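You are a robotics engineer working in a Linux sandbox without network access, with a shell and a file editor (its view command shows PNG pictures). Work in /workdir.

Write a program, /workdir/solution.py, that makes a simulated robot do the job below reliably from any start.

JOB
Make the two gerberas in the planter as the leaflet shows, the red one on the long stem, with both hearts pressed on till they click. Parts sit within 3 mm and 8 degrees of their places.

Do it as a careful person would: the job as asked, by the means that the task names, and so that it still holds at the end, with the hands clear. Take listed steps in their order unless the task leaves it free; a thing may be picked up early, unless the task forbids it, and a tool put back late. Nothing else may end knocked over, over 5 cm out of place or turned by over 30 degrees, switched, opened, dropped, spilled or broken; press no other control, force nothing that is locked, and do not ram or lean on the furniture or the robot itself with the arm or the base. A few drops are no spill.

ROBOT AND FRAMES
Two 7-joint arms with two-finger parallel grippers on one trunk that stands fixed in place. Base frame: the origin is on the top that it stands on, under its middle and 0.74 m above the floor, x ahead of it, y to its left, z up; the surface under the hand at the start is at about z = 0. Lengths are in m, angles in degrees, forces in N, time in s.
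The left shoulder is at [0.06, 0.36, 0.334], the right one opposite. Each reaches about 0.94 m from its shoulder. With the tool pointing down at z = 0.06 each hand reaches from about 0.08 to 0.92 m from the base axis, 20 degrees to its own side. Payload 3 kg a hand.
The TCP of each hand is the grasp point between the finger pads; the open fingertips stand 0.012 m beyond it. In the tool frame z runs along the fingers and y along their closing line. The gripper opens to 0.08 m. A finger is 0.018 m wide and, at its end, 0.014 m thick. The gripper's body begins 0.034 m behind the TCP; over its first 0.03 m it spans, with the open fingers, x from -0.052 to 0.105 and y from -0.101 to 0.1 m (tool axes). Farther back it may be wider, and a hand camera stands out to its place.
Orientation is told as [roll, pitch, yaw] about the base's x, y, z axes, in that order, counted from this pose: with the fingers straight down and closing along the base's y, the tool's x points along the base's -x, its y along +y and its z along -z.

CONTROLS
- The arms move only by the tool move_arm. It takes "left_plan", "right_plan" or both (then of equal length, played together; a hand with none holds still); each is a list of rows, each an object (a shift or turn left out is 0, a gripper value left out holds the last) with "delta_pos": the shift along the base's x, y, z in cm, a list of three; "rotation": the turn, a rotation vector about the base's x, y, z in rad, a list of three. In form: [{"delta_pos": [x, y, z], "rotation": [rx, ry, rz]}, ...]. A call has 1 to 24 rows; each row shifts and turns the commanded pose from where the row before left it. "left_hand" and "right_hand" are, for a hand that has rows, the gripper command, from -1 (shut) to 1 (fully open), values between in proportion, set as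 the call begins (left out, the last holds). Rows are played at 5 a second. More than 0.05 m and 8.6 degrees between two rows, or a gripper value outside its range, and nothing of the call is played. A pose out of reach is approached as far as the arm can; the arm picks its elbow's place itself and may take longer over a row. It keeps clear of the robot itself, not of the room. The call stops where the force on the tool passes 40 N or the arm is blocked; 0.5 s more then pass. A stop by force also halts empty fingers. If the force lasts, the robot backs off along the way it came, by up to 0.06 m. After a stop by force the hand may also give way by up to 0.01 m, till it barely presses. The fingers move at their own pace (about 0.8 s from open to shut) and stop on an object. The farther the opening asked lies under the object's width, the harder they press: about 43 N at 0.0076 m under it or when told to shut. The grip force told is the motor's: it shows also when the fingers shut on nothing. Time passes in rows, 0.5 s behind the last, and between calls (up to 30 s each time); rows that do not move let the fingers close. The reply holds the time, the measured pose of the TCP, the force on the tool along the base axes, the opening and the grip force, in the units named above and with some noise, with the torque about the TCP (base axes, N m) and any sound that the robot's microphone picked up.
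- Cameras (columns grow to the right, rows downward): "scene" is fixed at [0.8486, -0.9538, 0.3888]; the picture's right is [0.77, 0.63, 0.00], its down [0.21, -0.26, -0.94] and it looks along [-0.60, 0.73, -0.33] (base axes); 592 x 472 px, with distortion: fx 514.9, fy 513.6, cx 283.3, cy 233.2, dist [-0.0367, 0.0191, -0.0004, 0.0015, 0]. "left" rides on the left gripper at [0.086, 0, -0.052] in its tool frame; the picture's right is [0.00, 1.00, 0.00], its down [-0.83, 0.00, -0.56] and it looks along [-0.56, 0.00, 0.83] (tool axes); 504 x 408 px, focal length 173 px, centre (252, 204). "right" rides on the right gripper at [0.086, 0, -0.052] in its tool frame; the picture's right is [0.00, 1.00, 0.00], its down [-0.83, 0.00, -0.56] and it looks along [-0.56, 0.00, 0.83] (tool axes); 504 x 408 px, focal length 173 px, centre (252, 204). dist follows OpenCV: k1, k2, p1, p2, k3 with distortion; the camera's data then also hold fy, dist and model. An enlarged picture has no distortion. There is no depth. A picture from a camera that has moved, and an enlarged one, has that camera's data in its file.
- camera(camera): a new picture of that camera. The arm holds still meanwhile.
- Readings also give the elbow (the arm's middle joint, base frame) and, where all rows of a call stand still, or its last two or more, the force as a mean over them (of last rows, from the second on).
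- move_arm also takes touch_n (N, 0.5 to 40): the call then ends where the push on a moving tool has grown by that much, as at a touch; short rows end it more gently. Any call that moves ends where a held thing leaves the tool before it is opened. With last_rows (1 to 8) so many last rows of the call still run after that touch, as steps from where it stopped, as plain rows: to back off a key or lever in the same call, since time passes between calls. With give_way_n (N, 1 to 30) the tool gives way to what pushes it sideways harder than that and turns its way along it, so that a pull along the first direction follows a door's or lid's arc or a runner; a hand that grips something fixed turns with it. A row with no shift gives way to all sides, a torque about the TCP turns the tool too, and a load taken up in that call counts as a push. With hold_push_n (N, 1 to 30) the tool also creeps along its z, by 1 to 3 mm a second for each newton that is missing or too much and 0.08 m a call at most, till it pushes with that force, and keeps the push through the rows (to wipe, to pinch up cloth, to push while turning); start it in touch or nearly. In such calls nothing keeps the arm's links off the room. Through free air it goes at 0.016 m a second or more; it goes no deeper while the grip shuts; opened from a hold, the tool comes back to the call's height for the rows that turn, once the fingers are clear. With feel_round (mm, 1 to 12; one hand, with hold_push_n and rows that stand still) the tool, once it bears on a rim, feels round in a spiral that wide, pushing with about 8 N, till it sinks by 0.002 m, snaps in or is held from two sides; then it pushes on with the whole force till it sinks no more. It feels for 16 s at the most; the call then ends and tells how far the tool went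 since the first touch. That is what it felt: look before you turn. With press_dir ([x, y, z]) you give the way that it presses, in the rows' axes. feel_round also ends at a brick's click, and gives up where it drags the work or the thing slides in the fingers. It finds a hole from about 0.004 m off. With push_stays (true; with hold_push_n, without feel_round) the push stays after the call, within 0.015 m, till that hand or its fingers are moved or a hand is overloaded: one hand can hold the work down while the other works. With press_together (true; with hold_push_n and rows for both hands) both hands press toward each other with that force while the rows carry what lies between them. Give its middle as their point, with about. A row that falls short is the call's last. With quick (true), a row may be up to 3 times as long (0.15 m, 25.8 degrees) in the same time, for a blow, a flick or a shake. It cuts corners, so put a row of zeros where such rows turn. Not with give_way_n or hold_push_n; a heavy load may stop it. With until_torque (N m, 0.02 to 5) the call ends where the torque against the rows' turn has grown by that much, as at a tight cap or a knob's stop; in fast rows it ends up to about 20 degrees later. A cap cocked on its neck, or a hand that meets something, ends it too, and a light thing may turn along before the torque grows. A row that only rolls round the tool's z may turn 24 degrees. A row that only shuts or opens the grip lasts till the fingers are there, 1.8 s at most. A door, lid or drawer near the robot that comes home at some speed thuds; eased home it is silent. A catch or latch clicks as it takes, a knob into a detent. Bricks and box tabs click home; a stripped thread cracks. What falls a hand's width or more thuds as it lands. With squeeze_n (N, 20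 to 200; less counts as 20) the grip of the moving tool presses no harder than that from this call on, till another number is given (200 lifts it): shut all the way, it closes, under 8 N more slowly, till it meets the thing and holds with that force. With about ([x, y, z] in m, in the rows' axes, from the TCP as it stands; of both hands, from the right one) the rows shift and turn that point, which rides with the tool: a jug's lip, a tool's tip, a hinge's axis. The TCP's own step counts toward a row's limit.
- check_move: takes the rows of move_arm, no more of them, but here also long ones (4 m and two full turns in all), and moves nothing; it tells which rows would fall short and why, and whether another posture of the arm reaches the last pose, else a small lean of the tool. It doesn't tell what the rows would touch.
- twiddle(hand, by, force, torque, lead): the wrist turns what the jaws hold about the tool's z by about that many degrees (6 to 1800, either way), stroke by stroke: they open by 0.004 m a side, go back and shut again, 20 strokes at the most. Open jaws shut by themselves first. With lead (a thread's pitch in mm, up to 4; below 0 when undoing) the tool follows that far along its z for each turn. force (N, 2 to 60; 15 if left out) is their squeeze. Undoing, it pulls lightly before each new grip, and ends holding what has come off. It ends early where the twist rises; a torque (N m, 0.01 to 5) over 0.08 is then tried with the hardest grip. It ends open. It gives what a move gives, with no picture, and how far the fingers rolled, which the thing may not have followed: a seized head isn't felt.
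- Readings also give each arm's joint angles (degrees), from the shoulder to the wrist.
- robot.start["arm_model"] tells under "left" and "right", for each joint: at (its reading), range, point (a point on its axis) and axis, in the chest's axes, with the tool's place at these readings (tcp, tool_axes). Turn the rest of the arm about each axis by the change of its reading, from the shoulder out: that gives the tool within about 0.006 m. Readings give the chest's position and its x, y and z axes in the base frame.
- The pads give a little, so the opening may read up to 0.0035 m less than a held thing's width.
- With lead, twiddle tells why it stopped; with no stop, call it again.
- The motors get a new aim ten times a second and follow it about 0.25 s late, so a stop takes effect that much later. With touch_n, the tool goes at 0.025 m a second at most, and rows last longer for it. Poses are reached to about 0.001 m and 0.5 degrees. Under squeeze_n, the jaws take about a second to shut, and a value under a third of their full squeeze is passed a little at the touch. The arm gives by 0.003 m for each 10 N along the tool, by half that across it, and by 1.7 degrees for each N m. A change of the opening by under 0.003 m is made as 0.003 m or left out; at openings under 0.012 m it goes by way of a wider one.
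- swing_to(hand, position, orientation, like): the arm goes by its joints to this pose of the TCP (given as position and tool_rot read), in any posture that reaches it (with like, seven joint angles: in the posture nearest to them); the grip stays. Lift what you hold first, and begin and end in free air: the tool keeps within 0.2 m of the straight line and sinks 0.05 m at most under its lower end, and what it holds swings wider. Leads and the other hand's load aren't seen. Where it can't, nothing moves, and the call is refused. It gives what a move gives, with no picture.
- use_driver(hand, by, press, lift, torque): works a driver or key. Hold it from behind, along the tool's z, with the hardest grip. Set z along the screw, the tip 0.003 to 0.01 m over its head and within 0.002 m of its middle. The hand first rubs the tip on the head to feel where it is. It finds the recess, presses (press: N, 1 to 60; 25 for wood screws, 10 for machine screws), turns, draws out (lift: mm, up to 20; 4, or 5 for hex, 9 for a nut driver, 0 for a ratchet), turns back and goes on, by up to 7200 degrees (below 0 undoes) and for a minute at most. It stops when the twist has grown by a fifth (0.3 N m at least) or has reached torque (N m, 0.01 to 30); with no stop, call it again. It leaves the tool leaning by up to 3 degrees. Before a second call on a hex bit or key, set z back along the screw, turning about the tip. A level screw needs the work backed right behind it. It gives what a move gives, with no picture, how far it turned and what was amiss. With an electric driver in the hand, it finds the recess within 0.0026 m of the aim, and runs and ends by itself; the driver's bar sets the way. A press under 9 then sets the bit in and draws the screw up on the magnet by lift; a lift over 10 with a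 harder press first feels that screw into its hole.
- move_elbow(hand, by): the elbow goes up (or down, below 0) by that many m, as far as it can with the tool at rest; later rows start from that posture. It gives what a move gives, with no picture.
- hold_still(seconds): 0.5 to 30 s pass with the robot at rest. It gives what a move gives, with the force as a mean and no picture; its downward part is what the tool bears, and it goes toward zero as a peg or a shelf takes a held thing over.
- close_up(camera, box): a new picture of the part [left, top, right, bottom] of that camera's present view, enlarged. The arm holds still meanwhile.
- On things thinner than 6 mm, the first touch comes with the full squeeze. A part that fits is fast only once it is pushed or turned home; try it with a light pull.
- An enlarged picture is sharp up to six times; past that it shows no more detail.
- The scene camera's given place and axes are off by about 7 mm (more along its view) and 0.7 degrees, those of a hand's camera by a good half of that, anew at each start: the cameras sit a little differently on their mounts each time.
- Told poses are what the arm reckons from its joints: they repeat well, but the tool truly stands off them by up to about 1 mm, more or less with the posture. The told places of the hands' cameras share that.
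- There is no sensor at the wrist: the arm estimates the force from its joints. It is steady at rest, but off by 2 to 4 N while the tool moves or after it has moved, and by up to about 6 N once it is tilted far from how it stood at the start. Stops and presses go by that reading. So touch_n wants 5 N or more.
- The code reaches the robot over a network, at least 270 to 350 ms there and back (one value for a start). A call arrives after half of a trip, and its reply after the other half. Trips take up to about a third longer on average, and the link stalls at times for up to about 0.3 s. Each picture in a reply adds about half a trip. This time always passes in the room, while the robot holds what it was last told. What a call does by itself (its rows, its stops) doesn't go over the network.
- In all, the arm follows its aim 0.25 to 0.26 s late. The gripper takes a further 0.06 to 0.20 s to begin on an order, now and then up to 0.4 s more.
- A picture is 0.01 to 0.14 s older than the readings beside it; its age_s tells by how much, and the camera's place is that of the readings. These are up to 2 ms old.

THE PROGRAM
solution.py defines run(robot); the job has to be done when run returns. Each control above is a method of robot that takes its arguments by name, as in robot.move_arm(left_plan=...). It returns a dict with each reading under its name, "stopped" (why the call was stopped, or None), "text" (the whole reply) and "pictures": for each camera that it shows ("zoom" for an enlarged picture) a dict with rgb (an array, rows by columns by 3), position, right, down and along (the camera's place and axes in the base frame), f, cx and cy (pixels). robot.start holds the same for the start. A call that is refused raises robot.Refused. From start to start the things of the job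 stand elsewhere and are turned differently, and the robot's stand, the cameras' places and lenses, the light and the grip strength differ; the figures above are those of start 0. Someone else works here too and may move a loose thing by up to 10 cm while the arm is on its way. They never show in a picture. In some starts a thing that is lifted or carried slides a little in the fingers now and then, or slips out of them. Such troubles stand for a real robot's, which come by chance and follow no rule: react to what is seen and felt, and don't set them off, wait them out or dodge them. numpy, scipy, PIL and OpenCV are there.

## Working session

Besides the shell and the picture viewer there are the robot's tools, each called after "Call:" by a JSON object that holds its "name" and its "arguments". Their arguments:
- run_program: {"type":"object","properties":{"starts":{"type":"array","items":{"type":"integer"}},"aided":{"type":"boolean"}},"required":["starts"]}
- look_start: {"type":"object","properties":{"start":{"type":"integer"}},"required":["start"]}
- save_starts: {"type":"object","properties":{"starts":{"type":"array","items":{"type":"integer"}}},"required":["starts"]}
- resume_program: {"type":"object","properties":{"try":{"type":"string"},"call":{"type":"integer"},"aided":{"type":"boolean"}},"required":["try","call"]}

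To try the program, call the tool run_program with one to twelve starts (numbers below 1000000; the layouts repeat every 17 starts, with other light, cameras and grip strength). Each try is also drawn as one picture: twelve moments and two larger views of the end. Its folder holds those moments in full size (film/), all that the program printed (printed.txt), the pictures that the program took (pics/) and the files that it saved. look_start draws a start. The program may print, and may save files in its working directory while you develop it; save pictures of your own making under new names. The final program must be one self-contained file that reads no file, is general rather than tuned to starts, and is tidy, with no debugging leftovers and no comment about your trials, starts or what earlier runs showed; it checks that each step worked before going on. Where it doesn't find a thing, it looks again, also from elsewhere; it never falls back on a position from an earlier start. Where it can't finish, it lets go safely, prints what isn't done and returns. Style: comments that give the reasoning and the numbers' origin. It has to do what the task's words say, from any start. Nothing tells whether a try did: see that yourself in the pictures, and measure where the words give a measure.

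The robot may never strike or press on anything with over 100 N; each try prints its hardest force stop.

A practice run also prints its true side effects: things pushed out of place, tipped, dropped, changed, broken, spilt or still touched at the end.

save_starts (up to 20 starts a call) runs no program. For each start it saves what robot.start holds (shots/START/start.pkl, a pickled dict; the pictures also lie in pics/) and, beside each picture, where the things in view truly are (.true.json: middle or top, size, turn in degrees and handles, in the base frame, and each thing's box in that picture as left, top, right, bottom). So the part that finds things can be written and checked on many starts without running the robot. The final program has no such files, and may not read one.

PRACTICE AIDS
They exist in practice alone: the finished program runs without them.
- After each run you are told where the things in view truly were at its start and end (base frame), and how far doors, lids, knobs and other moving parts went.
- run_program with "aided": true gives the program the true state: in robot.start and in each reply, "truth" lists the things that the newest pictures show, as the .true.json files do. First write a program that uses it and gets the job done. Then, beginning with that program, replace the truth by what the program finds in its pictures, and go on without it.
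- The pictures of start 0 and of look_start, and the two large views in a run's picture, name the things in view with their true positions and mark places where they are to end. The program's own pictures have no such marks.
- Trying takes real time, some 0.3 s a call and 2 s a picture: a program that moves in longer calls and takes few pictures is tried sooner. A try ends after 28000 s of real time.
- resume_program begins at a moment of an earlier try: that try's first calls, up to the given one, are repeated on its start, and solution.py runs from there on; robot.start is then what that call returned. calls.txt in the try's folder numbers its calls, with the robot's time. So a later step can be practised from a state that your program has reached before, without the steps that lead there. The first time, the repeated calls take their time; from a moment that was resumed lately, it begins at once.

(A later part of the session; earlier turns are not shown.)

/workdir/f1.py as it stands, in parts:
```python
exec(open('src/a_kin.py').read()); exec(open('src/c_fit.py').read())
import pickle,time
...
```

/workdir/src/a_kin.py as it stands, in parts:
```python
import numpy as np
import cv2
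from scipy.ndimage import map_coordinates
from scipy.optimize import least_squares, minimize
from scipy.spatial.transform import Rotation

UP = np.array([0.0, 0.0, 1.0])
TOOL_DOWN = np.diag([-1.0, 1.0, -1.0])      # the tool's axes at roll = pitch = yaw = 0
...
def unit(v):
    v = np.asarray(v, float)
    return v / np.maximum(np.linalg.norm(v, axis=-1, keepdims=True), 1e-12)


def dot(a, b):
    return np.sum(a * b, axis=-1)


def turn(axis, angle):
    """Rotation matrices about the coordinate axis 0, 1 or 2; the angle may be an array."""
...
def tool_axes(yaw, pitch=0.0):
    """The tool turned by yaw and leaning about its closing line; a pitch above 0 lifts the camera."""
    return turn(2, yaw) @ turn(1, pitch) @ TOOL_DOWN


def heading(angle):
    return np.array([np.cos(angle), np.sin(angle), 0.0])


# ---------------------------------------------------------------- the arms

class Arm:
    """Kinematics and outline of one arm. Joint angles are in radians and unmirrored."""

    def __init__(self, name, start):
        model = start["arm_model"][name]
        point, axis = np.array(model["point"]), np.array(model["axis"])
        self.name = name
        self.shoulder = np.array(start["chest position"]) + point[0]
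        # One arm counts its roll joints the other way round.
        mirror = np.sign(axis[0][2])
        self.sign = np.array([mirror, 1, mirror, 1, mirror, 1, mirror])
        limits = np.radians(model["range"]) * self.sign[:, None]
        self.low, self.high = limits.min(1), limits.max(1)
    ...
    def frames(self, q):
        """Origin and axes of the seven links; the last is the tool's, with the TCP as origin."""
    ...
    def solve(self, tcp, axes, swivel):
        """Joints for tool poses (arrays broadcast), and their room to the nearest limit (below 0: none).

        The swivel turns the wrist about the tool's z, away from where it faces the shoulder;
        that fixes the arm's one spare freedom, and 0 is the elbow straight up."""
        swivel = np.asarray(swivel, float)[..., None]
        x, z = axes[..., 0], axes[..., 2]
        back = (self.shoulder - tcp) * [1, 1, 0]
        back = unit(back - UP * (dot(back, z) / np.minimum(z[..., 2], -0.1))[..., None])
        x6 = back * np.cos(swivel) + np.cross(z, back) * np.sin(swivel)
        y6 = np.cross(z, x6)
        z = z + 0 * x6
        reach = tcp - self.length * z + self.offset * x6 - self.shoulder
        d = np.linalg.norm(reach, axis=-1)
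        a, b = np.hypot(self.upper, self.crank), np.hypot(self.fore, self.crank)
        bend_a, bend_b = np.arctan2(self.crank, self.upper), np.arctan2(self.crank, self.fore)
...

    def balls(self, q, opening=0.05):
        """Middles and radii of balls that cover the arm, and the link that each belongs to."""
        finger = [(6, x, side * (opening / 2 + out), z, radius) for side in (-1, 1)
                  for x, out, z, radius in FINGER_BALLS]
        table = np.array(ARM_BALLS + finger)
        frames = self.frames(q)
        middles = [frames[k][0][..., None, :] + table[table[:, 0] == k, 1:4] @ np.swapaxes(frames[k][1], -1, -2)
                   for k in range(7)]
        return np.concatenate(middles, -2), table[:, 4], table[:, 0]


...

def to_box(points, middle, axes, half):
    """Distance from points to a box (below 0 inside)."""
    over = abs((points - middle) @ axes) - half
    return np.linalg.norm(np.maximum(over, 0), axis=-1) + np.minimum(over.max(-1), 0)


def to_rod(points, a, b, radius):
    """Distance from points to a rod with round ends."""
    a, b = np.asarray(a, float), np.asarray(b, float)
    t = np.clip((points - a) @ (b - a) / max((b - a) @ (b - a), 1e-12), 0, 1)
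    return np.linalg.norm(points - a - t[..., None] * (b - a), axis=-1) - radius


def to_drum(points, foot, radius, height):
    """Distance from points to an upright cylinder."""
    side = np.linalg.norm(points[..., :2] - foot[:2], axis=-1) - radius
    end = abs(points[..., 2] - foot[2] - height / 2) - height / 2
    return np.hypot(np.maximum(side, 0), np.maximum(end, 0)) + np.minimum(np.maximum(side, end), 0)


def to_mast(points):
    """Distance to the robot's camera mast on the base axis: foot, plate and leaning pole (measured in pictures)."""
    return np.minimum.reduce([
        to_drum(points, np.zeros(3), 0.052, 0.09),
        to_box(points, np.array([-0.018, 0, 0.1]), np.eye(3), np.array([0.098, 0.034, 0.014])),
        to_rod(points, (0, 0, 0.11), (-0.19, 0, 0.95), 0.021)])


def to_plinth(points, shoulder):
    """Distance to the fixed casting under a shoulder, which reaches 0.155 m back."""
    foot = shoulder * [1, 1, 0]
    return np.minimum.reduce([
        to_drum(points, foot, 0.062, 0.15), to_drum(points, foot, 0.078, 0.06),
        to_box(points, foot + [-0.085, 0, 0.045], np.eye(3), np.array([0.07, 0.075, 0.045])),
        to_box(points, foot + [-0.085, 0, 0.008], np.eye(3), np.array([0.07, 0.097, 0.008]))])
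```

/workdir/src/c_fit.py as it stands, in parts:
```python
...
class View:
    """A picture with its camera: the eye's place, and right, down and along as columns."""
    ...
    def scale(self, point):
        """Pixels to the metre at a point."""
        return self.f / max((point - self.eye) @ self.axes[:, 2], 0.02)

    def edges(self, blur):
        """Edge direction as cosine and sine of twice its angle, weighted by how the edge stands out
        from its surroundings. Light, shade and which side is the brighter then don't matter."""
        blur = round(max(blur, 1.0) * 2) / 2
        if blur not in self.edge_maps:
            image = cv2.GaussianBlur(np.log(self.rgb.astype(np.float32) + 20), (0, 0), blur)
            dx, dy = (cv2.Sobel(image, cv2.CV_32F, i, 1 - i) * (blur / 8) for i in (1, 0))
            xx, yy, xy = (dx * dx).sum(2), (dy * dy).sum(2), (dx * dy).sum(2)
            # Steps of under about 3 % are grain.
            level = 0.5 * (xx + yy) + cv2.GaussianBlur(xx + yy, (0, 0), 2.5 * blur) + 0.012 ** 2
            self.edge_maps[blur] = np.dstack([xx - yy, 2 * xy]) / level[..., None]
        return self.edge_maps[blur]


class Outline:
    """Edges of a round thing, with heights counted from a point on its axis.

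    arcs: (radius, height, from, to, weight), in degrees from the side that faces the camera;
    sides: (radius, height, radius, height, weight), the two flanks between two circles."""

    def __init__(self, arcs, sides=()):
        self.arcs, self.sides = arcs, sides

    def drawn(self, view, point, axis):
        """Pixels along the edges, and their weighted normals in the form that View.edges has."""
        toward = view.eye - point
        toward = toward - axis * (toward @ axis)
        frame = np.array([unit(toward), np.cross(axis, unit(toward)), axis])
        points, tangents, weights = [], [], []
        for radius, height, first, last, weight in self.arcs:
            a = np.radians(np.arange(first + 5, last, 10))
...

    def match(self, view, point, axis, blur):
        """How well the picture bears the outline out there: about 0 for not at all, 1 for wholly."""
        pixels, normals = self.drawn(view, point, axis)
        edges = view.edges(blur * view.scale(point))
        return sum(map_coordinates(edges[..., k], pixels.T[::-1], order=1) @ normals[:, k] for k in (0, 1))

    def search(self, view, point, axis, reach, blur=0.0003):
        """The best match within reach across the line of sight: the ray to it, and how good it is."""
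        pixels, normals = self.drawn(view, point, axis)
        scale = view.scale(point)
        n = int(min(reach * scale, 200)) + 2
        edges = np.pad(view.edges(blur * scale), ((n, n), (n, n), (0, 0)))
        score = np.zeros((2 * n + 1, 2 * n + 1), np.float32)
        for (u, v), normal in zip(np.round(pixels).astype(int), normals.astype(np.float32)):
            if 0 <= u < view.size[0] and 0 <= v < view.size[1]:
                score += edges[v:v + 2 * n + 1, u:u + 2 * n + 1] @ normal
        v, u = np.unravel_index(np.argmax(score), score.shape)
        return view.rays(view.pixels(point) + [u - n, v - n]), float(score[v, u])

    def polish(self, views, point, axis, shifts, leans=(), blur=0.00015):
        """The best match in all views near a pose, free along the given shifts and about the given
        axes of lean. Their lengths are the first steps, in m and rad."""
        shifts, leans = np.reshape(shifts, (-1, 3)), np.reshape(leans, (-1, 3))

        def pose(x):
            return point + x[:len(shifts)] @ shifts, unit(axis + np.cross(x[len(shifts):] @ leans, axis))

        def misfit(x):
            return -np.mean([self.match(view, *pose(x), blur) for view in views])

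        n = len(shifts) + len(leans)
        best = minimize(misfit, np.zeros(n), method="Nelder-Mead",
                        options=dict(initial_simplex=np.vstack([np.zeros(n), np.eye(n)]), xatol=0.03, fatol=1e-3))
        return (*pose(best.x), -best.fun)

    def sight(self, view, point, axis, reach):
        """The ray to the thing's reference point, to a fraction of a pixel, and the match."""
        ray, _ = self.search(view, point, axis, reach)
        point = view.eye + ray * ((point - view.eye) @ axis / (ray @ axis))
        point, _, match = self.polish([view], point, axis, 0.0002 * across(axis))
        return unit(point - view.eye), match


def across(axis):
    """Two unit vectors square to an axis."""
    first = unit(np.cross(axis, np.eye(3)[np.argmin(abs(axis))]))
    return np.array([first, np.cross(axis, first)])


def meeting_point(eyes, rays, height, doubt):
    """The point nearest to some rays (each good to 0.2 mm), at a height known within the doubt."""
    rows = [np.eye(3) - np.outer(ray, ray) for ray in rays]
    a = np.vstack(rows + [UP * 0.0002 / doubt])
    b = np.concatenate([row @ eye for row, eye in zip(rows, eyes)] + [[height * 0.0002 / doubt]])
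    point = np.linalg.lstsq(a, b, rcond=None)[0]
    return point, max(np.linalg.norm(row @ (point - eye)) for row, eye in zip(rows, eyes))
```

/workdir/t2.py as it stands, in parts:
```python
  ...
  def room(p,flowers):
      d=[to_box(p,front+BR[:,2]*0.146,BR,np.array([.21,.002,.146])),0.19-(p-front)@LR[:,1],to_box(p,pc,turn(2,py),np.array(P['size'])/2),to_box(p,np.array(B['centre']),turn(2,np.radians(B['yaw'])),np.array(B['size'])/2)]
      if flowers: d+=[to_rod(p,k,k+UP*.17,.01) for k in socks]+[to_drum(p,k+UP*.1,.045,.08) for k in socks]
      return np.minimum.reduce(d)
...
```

View /workdir/m1.png

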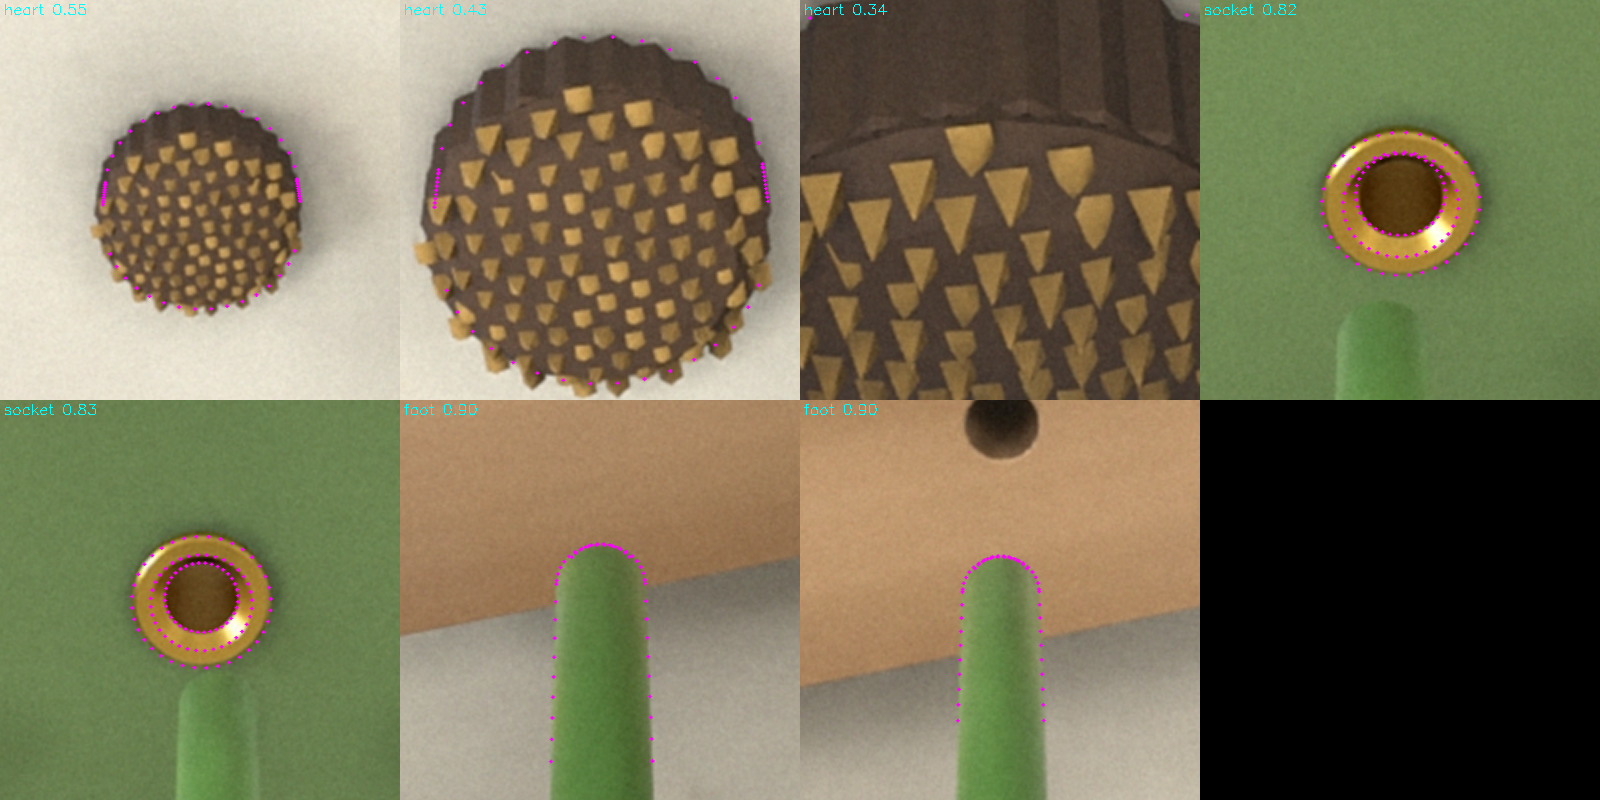

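```bash
cd /workdir; python3 - <<'E'
s=open('src/a_kin.py').read()
a=s.index('    def balls(self, q'); b=s.index('def to_box(')
s=s[:a]+'''    def balls(self, q, opening=0.05, load=()):
        """Middles and radii of balls that cover the arm, and the link that each belongs to.
        The fingers and the load, given as (x, y, z, radius) in the tool's axes, count as link 7."""
        fingers = [(7, x, side * (opening / 2 + out), z, radius) for side in (-1, 1)
                   for x, out, z, radius in FINGER_BALLS]
        table = np.array(ARM_BALLS + fingers + [(7, *ball) for ball in load])
        link = table[:, 0].astype(int)
        middles = [origin[..., None, :] + table[np.minimum(link, 6) == k, 1:4] @ np.swapaxes(axes, -1, -2)
                   for k, (origin, axes) in enumerate(self.frames(q))]
        return np.concatenate(middles, -2), table[:, 4], link


# (link, x, y, z, radius) in the links' axes, as the castings and the hand measure in the scene camera.
ARM_BALLS = (
    [(0, 0, y, z, 0.062) for y, z in ((0, -0.16), (-0.01, -0.1), (-0.04, -0.04), (-0.07, 0))]
    + [(1, 0, y, z, 0.06) for y, z in ((0.07, 0), (0.04, 0.05), (0, 0.11), (0, 0.17))]
    + [(2, x, y, z, 0.058) for x, y, z in ((0, 0, -0.09), (0.035, 0.03, -0.04), (0.082, 0.055, 0))]
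    + [(3, x, y, z, 0.058) for x, y, z in ((0, -0.055, 0), (-0.04, -0.03, 0.04), (-0.082, 0, 0.09))]
    + [(4, 0, y, z, r) for y, z, r in ((0, -0.23, 0.058), (0.035, -0.18, 0.05), (0.065, -0.13, 0.04),
                                       (0.08, -0.07, 0.042), (0.08, 0, 0.05), (0.035, 0, 0.05))]
    + [(5, x, 0, z, r) for x, z, r in ((0, 0, 0.055), (-0.088, -0.03, 0.052), (-0.088, 0.02, 0.052),
                                       (-0.088, 0.07, 0.048))]
    + [(6, 0, y, -0.054, 0.022) for y in (-0.079, -0.053, -0.026, 0, 0.026, 0.053, 0.079)]
    + [(6, 0, y, -0.08, 0.028) for y in (-0.073, -0.037, 0, 0.037, 0.073)]
    + [(6, x, y, -0.043, 0.01) for x in (-0.009, 0.009) for y in (-0.092, 0.092)]
    + [(6, -0.036, 0, -0.06, 0.021), (6, -0.036, 0, -0.076, 0.021), (6, 0.092, 0, -0.062, 0.023),
       (6, 0.065, 0, -0.095, 0.016), (6, 0, 0, -0.12, 0.046), (6, 0, -0.06, -0.122, 0.026),
       (6, 0, 0.06, -0.122, 0.026)])
# (x, distance outward from the pad, z, radius): a finger is 18 mm wide and thickens towards its root.
FINGER_BALLS = ((0, 0.007, 0.003, 0.01), (0, 0.009, -0.01, 0.012), (0, 0.014, -0.025, 0.015))


'''+s[b:]
s=s.replace('import numpy as np\nimport cv2\n','from collections import namedtuple\n\nimport cv2\nimport numpy as np\n').replace('from scipy.spatial.transform','from scipy.sparse.csgraph import dijkstra\nfrom scipy.spatial.transform')
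s=s.replace('''def heading(angle):
    return np.array([np.cos(angle), np.sin(angle), 0.0])
''','''def heading(angle):
    return np.array([np.cos(angle), np.sin(angle), 0.0])


def level(v):
    return v * np.array([1.0, 1.0, 0.0])


def apart(a, b):
    """Distance along the table."""
    return np.linalg.norm(level(a - b), axis=-1)


def across(axis):
    """Two unit vectors square to an axis."""
    first = unit(np.cross(axis, np.eye(3)[np.argmin(abs(axis))]))
    return np.array([first, np.cross(axis, first)])
''').replace("back = (self.shoulder - tcp) * [1, 1, 0]","back = level(self.shoulder - tcp)").replace("foot = shoulder * [1, 1, 0]","foot = level(shoulder)")
open('src/a_kin.py','w').write(s)
s=open('src/c_fit.py').read()
a=s.index('def across('); b=s.index('def meeting_point')
s=s[:a]+s[b:]
s=s.replace('''    sides: (radius, height, radius, height, weight), the two flanks between two circles."""

    def __init__(self, arcs, sides=()):
        self.arcs, self.sides = arcs, sides
''','''    sides: (radius, height, radius, height, weight), the two flanks between two circles;
    rough: how far the true edges stray from these."""

    def __init__(self, arcs, sides=(), rough=0.00015):
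        self.arcs, self.sides, self.rough = list(arcs), list(sides), rough
''').replace('def match(self, view, point, axis, blur):','def match(self, view, point, axis):').replace('edges = view.edges(blur * view.scale(point))','edges = view.edges(self.rough * view.scale(point))')
s=s.replace('def search(self, view, point, axis, reach, blur=0.0003):','def search(self, view, point, axis, reach):').replace('view.edges(blur * scale)','view.edges(max(self.rough, 0.0003) * scale)').replace(', leans=(), blur=0.00015):',', leans=()):').replace('*pose(x), blur)','*pose(x))').replace('level = 0.5','usual = 0.5').replace('/ level[..., None]','/ usual[..., None]')
open('src/c_fit.py','w').write(s)
E
cat > src/b_plan.py <<'E'


# ---------------------------------------------------------------- the things

# Sizes as the kit measures in enlarged pictures; width is what the fingers close on.
Kind = namedtuple("Kind", "name colour radius height width")
SHORT_STEM = Kind("short stem", "green", 0.0085, 0.131, 0.006)
LONG_STEM = Kind("long stem", "green", 0.0085, 0.166, 0.006)
SEPAL = Kind("sepal ring", "green", 0.0265, 0.011, 0.019)
LARGE_YELLOW = Kind("large yellow ring", "yellow", 0.0455, 0.011, 0.019)
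LARGE_RED = Kind("large red ring", "red", 0.0455, 0.011, 0.019)
SMALL_YELLOW = Kind("small yellow ring", "yellow", 0.0325, 0.011, 0.019)
SMALL_RED = Kind("small red ring", "red", 0.0325, 0.011, 0.019)
HEART = Kind("heart", "brown", 0.0142, 0.014, 0.028)
STEMS = (SHORT_STEM, LONG_STEM)
# The leaflet's steps, each for the yellow and then the red flower: the hand then meets less in its way.
STEPS = (STEMS, (SEPAL, SEPAL), (LARGE_YELLOW, LARGE_RED), (SMALL_YELLOW, SMALL_RED), (HEART, HEART))

PLANTER = np.array([0.214, 0.074, 0.052])
BLOCK = np.array([0.17, 0.06, 0.03])
SOCKET_DEPTH = 0.032
PIN = 0.041             # a stem's thin end above its collar, which takes the rings and the heart
LEAFLET_WIDTH, LEAFLET_HEIGHT, LEAFLET_DEPTH = 0.42, 0.265, 0.19
LEAFLET_LEAN = np.radians(25)


class Part:
    """A part of the kit: the middle of its top, and the way that its top faces."""

    def __init__(self, kind, point, axis=UP):
        self.kind, self.point, self.axis = kind, np.array(point, float), np.array(axis, float)

    def foot(self):
        return self.point - self.axis * self.kind.height

    def distance(self, points):
        if self.kind in STEMS:
            return to_rod(points, self.foot(), self.point, 0.007)
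        return to_drum(points, self.point - UP * self.kind.height, self.kind.radius, self.kind.height)

    def balls(self):
        if self.kind in STEMS:
            return [(*p, 0.009) for p in np.linspace(self.foot() + 0.008 * self.axis, self.point, 9)]
        rim = np.array([heading(a)[:2] for a in np.arange(10) * np.pi / 5]) @ across(self.axis)
        return [(*p, 0.009) for p in self.foot() + 0.005 * self.axis + rim * (self.kind.radius - 0.008)]


def as_gripped(kind, pitch):
    """Where a standing part is to lie in the tool's axes, for a tool at this pitch."""
    axis = np.array([np.sin(pitch), 0, -np.cos(pitch)])
    if kind in STEMS:
        return Part(kind, 0.018 * axis, axis)       # the pads then lie wholly on the pin
    # The fingers' lowest corner stays just over the table or the 4 mm of petals. A leaning finger
    # is shifted, so that its 18 mm wide end crosses the part's axis nearer to that corner.
    lowest = 0.0025 if kind is HEART else 0.0048
    inset = 0.009 - 0.0045 * min(abs(pitch) / 0.45, 1)
    crossing = np.array([np.sign(pitch) * (inset - 0.009), 0, 0.012])
    return Part(kind, crossing + axis * (kind.height - lowest - inset * abs(np.sin(pitch))), axis)


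class Room:
    """What stands on the table, as far as it is known."""

    def __init__(self):
        self.leaflet = None     # middle of its lower edge, the way to the wall, half its width
        self.planter = None     # middle of its top, yaw
        self.block = None
        self.parts = []

    def to_leaflet(self, points):
        """Distance to the leaflet and its prop."""
        middle, back, half = self.leaflet
        p = points - middle
        face = p[..., 2] * np.sin(LEAFLET_LEAN) - p @ back * np.cos(LEAFLET_LEAN)
        return np.maximum.reduce([face, p[..., 2] - LEAFLET_HEIGHT, abs(p @ np.cross(UP, back)) - half]) - 0.004

    def to_wall(self, points):
        """Distance to the wall behind the leaflet, which may stand 7 degrees askew to it."""
        middle, back, _ = self.leaflet
        p = points - middle
        return LEAFLET_DEPTH - p @ back - 0.12 * abs(p @ np.cross(UP, back))

    def distance(self, points, skip=()):
        found = [to_mast(points), self.to_leaflet(points)]
        for box, size in ((self.planter, PLANTER), (self.block, BLOCK)):
            if box is not None and not any(box is other for other in skip):
                found.append(to_box(points, level(box[0]) + UP * size[2] / 2, turn(2, box[1]), size / 2))
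        found += [part.distance(points) for part in self.parts if not any(part is other for other in skip)]
        return np.minimum.reduce(found)


# ---------------------------------------------------------------- planning

AMPLE = 0.03            # a gap that covers swing_to's landing up to 5 degrees off the posture asked
SCANT = 0.005           # the least gap at a place that has been measured from close by
Posture = namedtuple("Posture", "worth gap q axes")


def between_balls(points, radii, others, other_radii):
    """For each ball, the gap to the nearest of some other balls (leading dimensions broadcast)."""
    square = dot(points, points)[..., None] + dot(others, others)[..., None, :]
    square = square - 2 * points @ np.swapaxes(others, -1, -2)
    return (np.sqrt(np.maximum(square, 0)) - other_radii).min(-1) - radii


def gaps(room, hand, q, load=(), skip=(), opening=None, other_q=None, low=False):
    """The least gap between an arm in postures q and everything else.

    Without other_q, only that of the other arm counts which can't be turned away.
    With low, the fingers and their load may come down to the table."""
    arm, other = hand.arm, hand.other.arm
    balls, radii, link = arm.balls(q, hand.opening if opening is None else opening, load)
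    b, r, k = balls[..., link >= 2, :], radii[link >= 2], link[link >= 2]
    # The wall can't be nearer than the shoulders' own room for turning.
    slack = max(0.2 - min(room.to_wall(arm.shoulder), room.to_wall(other.shoulder)), 0)
    gap = np.minimum.reduce([
        room.distance(b, skip), room.to_wall(b) + slack, b[..., 2] + low * (k == 7),
        to_plinth(b, arm.shoulder), to_plinth(b, other.shoulder)]) - r
    if other_q is None:
        gap = np.minimum(gap, to_rod(b, other.shoulder - 0.2 * UP, other.shoulder, 0.072) - r)
    else:
        gap = np.minimum(gap, between_balls(b, r, *other.balls(other_q, 0.08)[:2]))
    own = between_balls(b[..., k >= 5, :], r[k >= 5], balls[..., link <= 1, :], radii[link <= 1])
    # In a row the arm picks its elbow's place itself, so the links round the elbow need 1 cm more.
    return np.minimum((gap - 0.01 * (k <= 3)).min(-1), own.min(-1))


def postures(room, hand, pitch, route, wish=None, **scene):
    """Postures for following a route at a pitch, the best first.

    route and wish give, for the tool's axes, TCP places that must be and that had better be clear."""
    yaw, swivel = (g.ravel() for g in np.meshgrid(np.radians(np.arange(0, 360, 10)),
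                                                  np.radians([0, -15, 15, -30, 30, -50, 50])))
    axes = tool_axes(yaw, pitch)
    places = np.array(route(axes))
    q, free = hand.arm.solve(places, axes, swivel)
    # Joints are kept 3 degrees off their stops, and none may have to jump along the route.
    ok = (free.min(0) > 0.05) & (abs(q - q[0]).max((0, 2)) < 1.3)
    if not ok.any():
        return []
    q, axes, swivel, free = q[:, ok], axes[ok], swivel[ok], free[:, ok].min(0)
    gap = gaps(room, hand, q, low=True, **scene).min(0)
    worth = (np.minimum(gap, AMPLE) + 0.1 * np.minimum(gap, 0.06) + 0.02 * np.minimum(free, 0.25)
             - 0.008 * abs(swivel) - 0.0005 * abs(q[0, :, 6] - hand.q[6]))
    if wish is not None:
        extra, free = hand.arm.solve(wish(axes), axes, swivel)
        worth += 0.4 * np.clip(gaps(room, hand, extra, low=True, **scene), 0, 0.02) * (free > 0.05)
    return [Posture(worth[i], gap[i], q[:, i], axes[i]) for i in np.argsort(-worth) if gap[i] > SCANT]


def joint_path(room, hand, goal, **scene):
    """Postures that lead to the goal by straight moves of the joints, or None.

    The direct move is tried first; else the shortest way over stations high above the table,
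    of which only the legs that the search asks for are checked."""
    arm, start = hand.arm, hand.q
    scene = dict(scene, other_q=hand.other.q)
    stations = [start, goal]
    for q in (start, goal):
        tcp, axes = arm.frames(q)[6]
        ups = tcp + np.array([UP, -axes[:, 2]]) * np.array([0.06, 0.13, 0.24])[:, None, None]
        solved, free = arm.solve(ups.reshape(-1, 1, 3), axes, np.array([-0.5, 0, 0.5]))
        stations += list(solved[free > 0.05])
    for angle in np.radians(np.arange(-150, 151, 25)):
        ring = level(arm.shoulder) + np.array([r * heading(angle) + z * UP for r in (0.36, 0.52) for z in (0.3, 0.45)])
        solved, free = arm.solve(ring, tool_axes(angle), np.zeros(1))
        stations += [np.append(q[:6], q7) for q in solved[free > 0.05] for q7 in (start[6], goal[6])]
    stations = np.array(stations)
    own_gap = gaps(room, hand, stations, **scene)
    for margin in (AMPLE, 0.018, 0.008):
        keep = np.flatnonzero((own_gap > margin) | (np.arange(len(stations)) < 2))
        nodes, need = stations[keep], np.minimum(own_gap[keep] - 0.003, margin)
        cost = np.linalg.norm((nodes[:, None] - nodes) * [1, 1, 0.7, 0.7, 0.4, 0.4, 0.2], axis=-1) + 0.3
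        checked = set()
        for _ in range(300):
            length, before = dijkstra(cost, indices=1, return_predecessors=True)
            if not np.isfinite(length[0]):
                break
            way = [0]
            while way[-1] != 1:
                way.append(before[way[-1]])
            for i, j in zip(way, way[1:]):
                if (i, j) not in checked:
                    line = np.linspace(nodes[i], nodes[j], int(abs(nodes[i] - nodes[j]).max() / 0.04) + 2)
                    # A tight end excuses a tight gap only near itself.
                    travel = np.linspace(0, cost[i, j] - 0.3, len(line))
                    least = np.minimum(np.minimum(need[i] + 0.04 * travel, need[j] + 0.04 * travel[::-1]), margin)
                    if (gaps(room, hand, line, **scene) < least).any():
                        cost[i, j] = cost[j, i] = 0         # 0 means no leg
                        break
                    checked.add((i, j))
            else:
                return nodes[way[1:]]
    return None


def rest_postures(room, hand, keep_clear):
    """Postures in which an idle arm waits, best first, with their gaps to the other arm's postures.

    The upper arm stands upright, so that the wide shoulder can turn its narrow side to the work
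    while the forearm points elsewhere."""
    side = np.sign(hand.arm.shoulder[1])
    q = np.array([(q1, -0.2, side * outward - q1, 1.85, 0, 1.45, 0)
                  for q1 in np.radians(np.arange(-120, 121, 20)) for outward in np.radians([-50, -25, 0, 25, 50, 75, 100])])
    q = q[abs(q[:, 2]) < 1.9]
    free = gaps(room, hand, q, other_q=hand.other.q, opening=0.08)
    balls, radii, _ = hand.arm.balls(q, 0.08)
    theirs, their_radii, link = hand.other.arm.balls(keep_clear, 0.05)
    theirs, their_radii = theirs[:, link >= 2].reshape(-1, 3), np.tile(their_radii[link >= 2], len(keep_clear))
    each = between_balls(balls, radii, theirs, their_radii)
    gap = each.min(-1)
    # The shoulder can't get far away; the rest of the arm should.
    worth = (np.minimum(gap, 0.05) + 0.2 * np.minimum(each[:, 8:].min(-1), 0.2)
             - 0.004 * abs(q - hand.q)[:, :3].sum(1) - 0.003 * abs(q[:, 2]))
    return [(q[i], gap[i]) for i in np.argsort(-worth) if free[i] > 0.02]
E
```

```text
(no output)
```

```bash
cd /workdir; python3 - <<'E'
s=open('src/c_fit.py').read()
s=s.replace('''        def misfit(x):
            return -np.mean([self.match(view, *pose(x)) for view in views])
''','''        def misfit(x):
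            lean = x[len(shifts):]
            return 0.001 * lean @ lean - np.mean([self.match(view, *pose(x)) for view in views])
''').replace('''    def sight(self, view, point, axis, reach):''','''    def sight(self, view, point, axis, reach, leaning=False):''').replace('''self.polish([view], point, axis, 0.0002 * across(axis))''','''self.polish([view], point, axis, 0.0002 * across(axis), 0.005 * across(axis) if leaning else ())''')
s+='''

# Outlines, with radii and heights as fitted to enlarged pictures. Hub: 19 mm wide, a 6.4 mm hole and
# 0.5 mm chamfers. Heart: a fluted drum under a prickly dome. Socket: a brass funnel.
HUB_OUTLINE = Outline([(0.0095, -0.0005, -110, 110, 0.7), (0.009, 0, 0, 360, 0.7), (0.0032, -0.0005, 0, 360, 1),
                       (0.0037, 0, 110, 250, 0.2), (0.0095, -0.009, -70, 70, 0.2)])
HEART_OUTLINE = Outline([(0.014, -0.014, -90, 90, 1), (0.0133, -0.003, 100, 260, 0.6)],
                        [(0.014, -0.013, 0.014, -0.007, 0.3)], rough=0.0007)
SOCKET_OUTLINE = Outline([(0.0079, -0.0003, 0, 360, 1), (0.0058, 0, 0, 360, 0.5), (0.0043, -0.0018, 0, 360, 1)])


def pin_outline(rings=0):
    """A stem's tip and pin, with its collar or the topmost of so many rings."""
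    bare = PIN - rings * SEPAL.height
    below = (0.009 if rings else 0.0085, -bare, -140, 140, 1)
    return Outline([(0.0018, 0, 0, 360, 0.6), (0.003, -0.0018, 110, 250, 0.4), below],
                   [(0.003, 0.001 - bare, 0.003, -0.0018, 0.4 + 15 * bare)])


def stem_outline(kind):
    """A whole stem from its tip, with the shaft and the chamfered foot."""
    pin, foot = pin_outline(), -kind.height
    return Outline(pin.arcs + [(0.004, foot + 0.0017, -90, 90, 0.7), (0.0032, foot, -60, 60, 0.3)],
                   pin.sides + [(0.004, foot + 0.002, 0.004, foot + 0.03, 1), (0.004, foot + 0.03, 0.004, -0.06, 0.7)])


def outline_of(kind):
    return pin_outline() if kind in STEMS else HEART_OUTLINE if kind is HEART else HUB_OUTLINE
'''
open('src/c_fit.py','w').write(s)
E
cat > src/d_hand.py <<'E'


# ---------------------------------------------------------------- one arm, hand and camera

CAMERA = np.array([0.086, 0, -0.052])                       # in the tool's axes, as drawn
CAMERA_AXES = np.array([[0, 1, 0], [-0.8267, 0, -0.5626], [-0.5626, 0, 0.8267]]).T


class Trouble(Exception):
    """A step did not work out; what was begun has to be taken up anew."""


class Hand:
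    """Commands to one arm. The readings are shared with the other hand."""

    def __init__(self, robot, name, readings):
        self.robot, self.name, self.readings = robot, name, readings
        self.arm = Arm(name, robot.start)
        self.lens = robot.start["pictures"][name]
        self.other = None
        self.mount = np.zeros(6)        # how the camera sits off its drawn place: shift and turn, in its axes
        self.calibrated = False
        self.held = None                # the part in the fingers, in the tool's axes

    @property
    def tcp(self):
        return np.array(self.readings[self.name + "_position"])

    @property
    def axes(self):
        return Rotation.from_euler("xyz", self.readings[self.name + "_tool_rot"], degrees=True).as_matrix() @ TOOL_DOWN

    @property
    def q(self):
        return np.radians(self.readings[self.name + "_joint angles"]) * self.arm.sign

    @property
    def opening(self):
        return self.readings[self.name + "_width"]

    def load(self):
        return self.held.balls() if self.held else ()

    def carried(self):
        """The held part in the base frame."""
        return Part(self.held.kind, self.tcp + self.axes @ self.held.point, self.axes @ self.held.axis)

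    def call(self, control, **arguments):
        try:
            reply = getattr(self.robot, control)(**arguments)
        except self.robot.Refused as refusal:
            raise Trouble(f"{control} was refused: {refusal}") from None
        self.readings.update((key, reply[key]) for key in reply.keys() & self.readings.keys())
        return reply

    def rows(self, shift, spin=np.zeros(3), step=0.03):
        n = int(np.clip(np.ceil(max(np.linalg.norm(shift) / step, np.linalg.norm(spin) / 0.1)), 1, 24))
        return {self.name + "_plan": [{"delta_pos": (100 * shift / n).tolist(), "rotation": (spin / n).tolist()}] * n}

    def push(self, shift, step, force):
        """Move straight until the push has grown by the force. Returns the reply."""
        return self.call("move_arm", touch_n=force, **self.rows(shift, step=step))

    def go(self, tcp, axes=None, wary=False):
        """Move straight through free air; a wary move ends at a touch."""
        spin = np.zeros(3) if axes is None else Rotation.from_matrix(axes @ self.axes.T).as_rotvec()
        how = dict(touch_n=10) if wary else {}
        stopped = self.call("move_arm", **how, **self.rows(tcp - self.tcp, spin))["stopped"]
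        if stopped or np.linalg.norm(tcp - self.tcp) > 0.005:
            raise Trouble(f"the {self.name} hand did not get there: {stopped}")

    def rise(self, height):
        self.go(self.tcp + height * UP)

    def settle(self, place, spot=np.zeros(3)):
        """Bring a spot that rides with the tool within 0.3 mm of a place; one move leaves up to 0.7 mm."""
        for _ in range(4):
            miss = place - self.tcp - self.axes @ spot
            if np.linalg.norm(miss) < 0.0003:
                return
            self.go(self.tcp + miss)

    def can_go(self, tcp):
        """Whether the robot's own guard against meeting itself lets the hand go straight there."""
        return not any("fall short" in key for key in self.call("check_move", **self.rows(tcp - self.tcp)))

    def swing(self, goal):
        """Move the joints straight to a posture, in legs short enough for swing_to's own limits."""
        legs = int(np.ceil((abs(goal - self.q) / [0.8, 0.7, 0.9, 0.9, 1.2, 1.0, 2.2]).max()))
        for q in np.linspace(self.q, goal, legs + 1)[1:]:
            tcp, axes = self.arm.frames(q)[6]
            stopped = self.call(
                "swing_to", hand=self.name, position=tcp.tolist(), like=np.degrees(q * self.arm.sign).tolist(),
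                orientation=Rotation.from_matrix(axes @ TOOL_DOWN).as_euler("xyz", degrees=True).tolist())["stopped"]
            if stopped:
                raise Trouble(f"the {self.name} arm's swing was stopped: {stopped}")

    def grip(self, opening):
        self.call("move_arm", **{self.name + "_plan": [{}], self.name + "_hand": opening / 0.04 - 1})

    def holds(self, kind):
        """The pads give, so the opening reads up to 3.5 mm under the width."""
        return -0.0036 < self.opening - kind.width < 0.003

    def seen_through(self, picture, mount=None):
        """A picture of this camera, placed by the tool's reading and the camera's true seat."""
        mount = self.mount if mount is None else mount
        axes = np.column_stack([picture["right"], picture["down"], picture["along"]])
        return View(picture, self.tcp + axes @ (CAMERA @ CAMERA_AXES + mount[:3]),
                    axes @ Rotation.from_rotvec(mount[3:]).as_matrix())

    def look(self):
        return self.seen_through(self.call("camera", camera=self.name)["pictures"][self.name])

    def look_at(self, points, margin):
        """An enlarged picture that holds these points with a margin round them."""
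        right, down, along = (self.axes @ CAMERA_AXES).T
        whole = self.seen_through(dict(self.lens, right=right, down=down, along=along))
        points = np.reshape(points, (-1, 3))
        pixels, margin = whole.pixels(points), margin * max(map(whole.scale, points))
        # Six times is the most that shows more detail.
        half = whole.size * np.clip(((np.ptp(pixels, axis=0) / 2 + margin) / whole.size).max(), 1 / 12, 1 / 2)
        middle = np.clip((pixels.min(0) + pixels.max(0)) / 2, half, whole.size - half)
        box = np.r_[middle - half, middle + half].tolist()
        return self.seen_through(self.call("close_up", camera=self.name, box=box)["pictures"]["zoom"])
E
grep -rn "fall short" runs/*/printed.txt | head -5 | cut -c1-400
```

```text
runs/005_start5/printed.txt:22:0.7925915718078613 {'stopped': None, 'text': "right hand would fall short: row 1, 2 (row 1: the arm would meet the robot's body; short by 0.153 m and 0.0 degrees; no clear posture reaches the last pose from here)", 'right hand would fall short': "row 1, 2 (row 1: the arm would meet the robot's body; short by 0.153 m and 0.0 degrees; no clear posture reaches the last 
runs/005_start5/printed.txt:23:1.1790030002593994 {'stopped': None, 'text': "right hand would fall short: row 2 (row 2: the arm would meet the robot's body; short by 0.205 m and 0.0 degrees; no clear posture reaches the last pose from here; it does with the tool turned by [-21.0, 21.0, 0.0] degrees about the base axes)", 'right hand would fall short': "row 2 (row 2: the arm would meet the robot's 
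runs/005_start5/printed.txt:24:1.0680594444274902 {'stopped': None, 'text': 'left hand would fall short: row 1, 2 (row 1: the arm would meet the other arm; short by 0.111 m and 0.0 degrees; no clear posture reaches the last pose from here)', 'left hand would fall short': 'row 1, 2 (row 1: the arm would meet the other arm; short by 0.111 m and 0.0 degrees; no clear posture reaches the last pose fro
runs/005_start5/printed.txt:25:0.988867998123169 {'stopped': None, 'text': "left hand would fall short: row 2 (row 2: the arm would meet the robot's body; short by 0.21 m and 0.0 degrees; no clear posture reaches the last pose from here; it does with the tool turned by [-21.0, 21.0, 0.0] degrees about the base axes)", 'left hand would fall short': "row 2 (row 2: the arm would meet the robot's body
```

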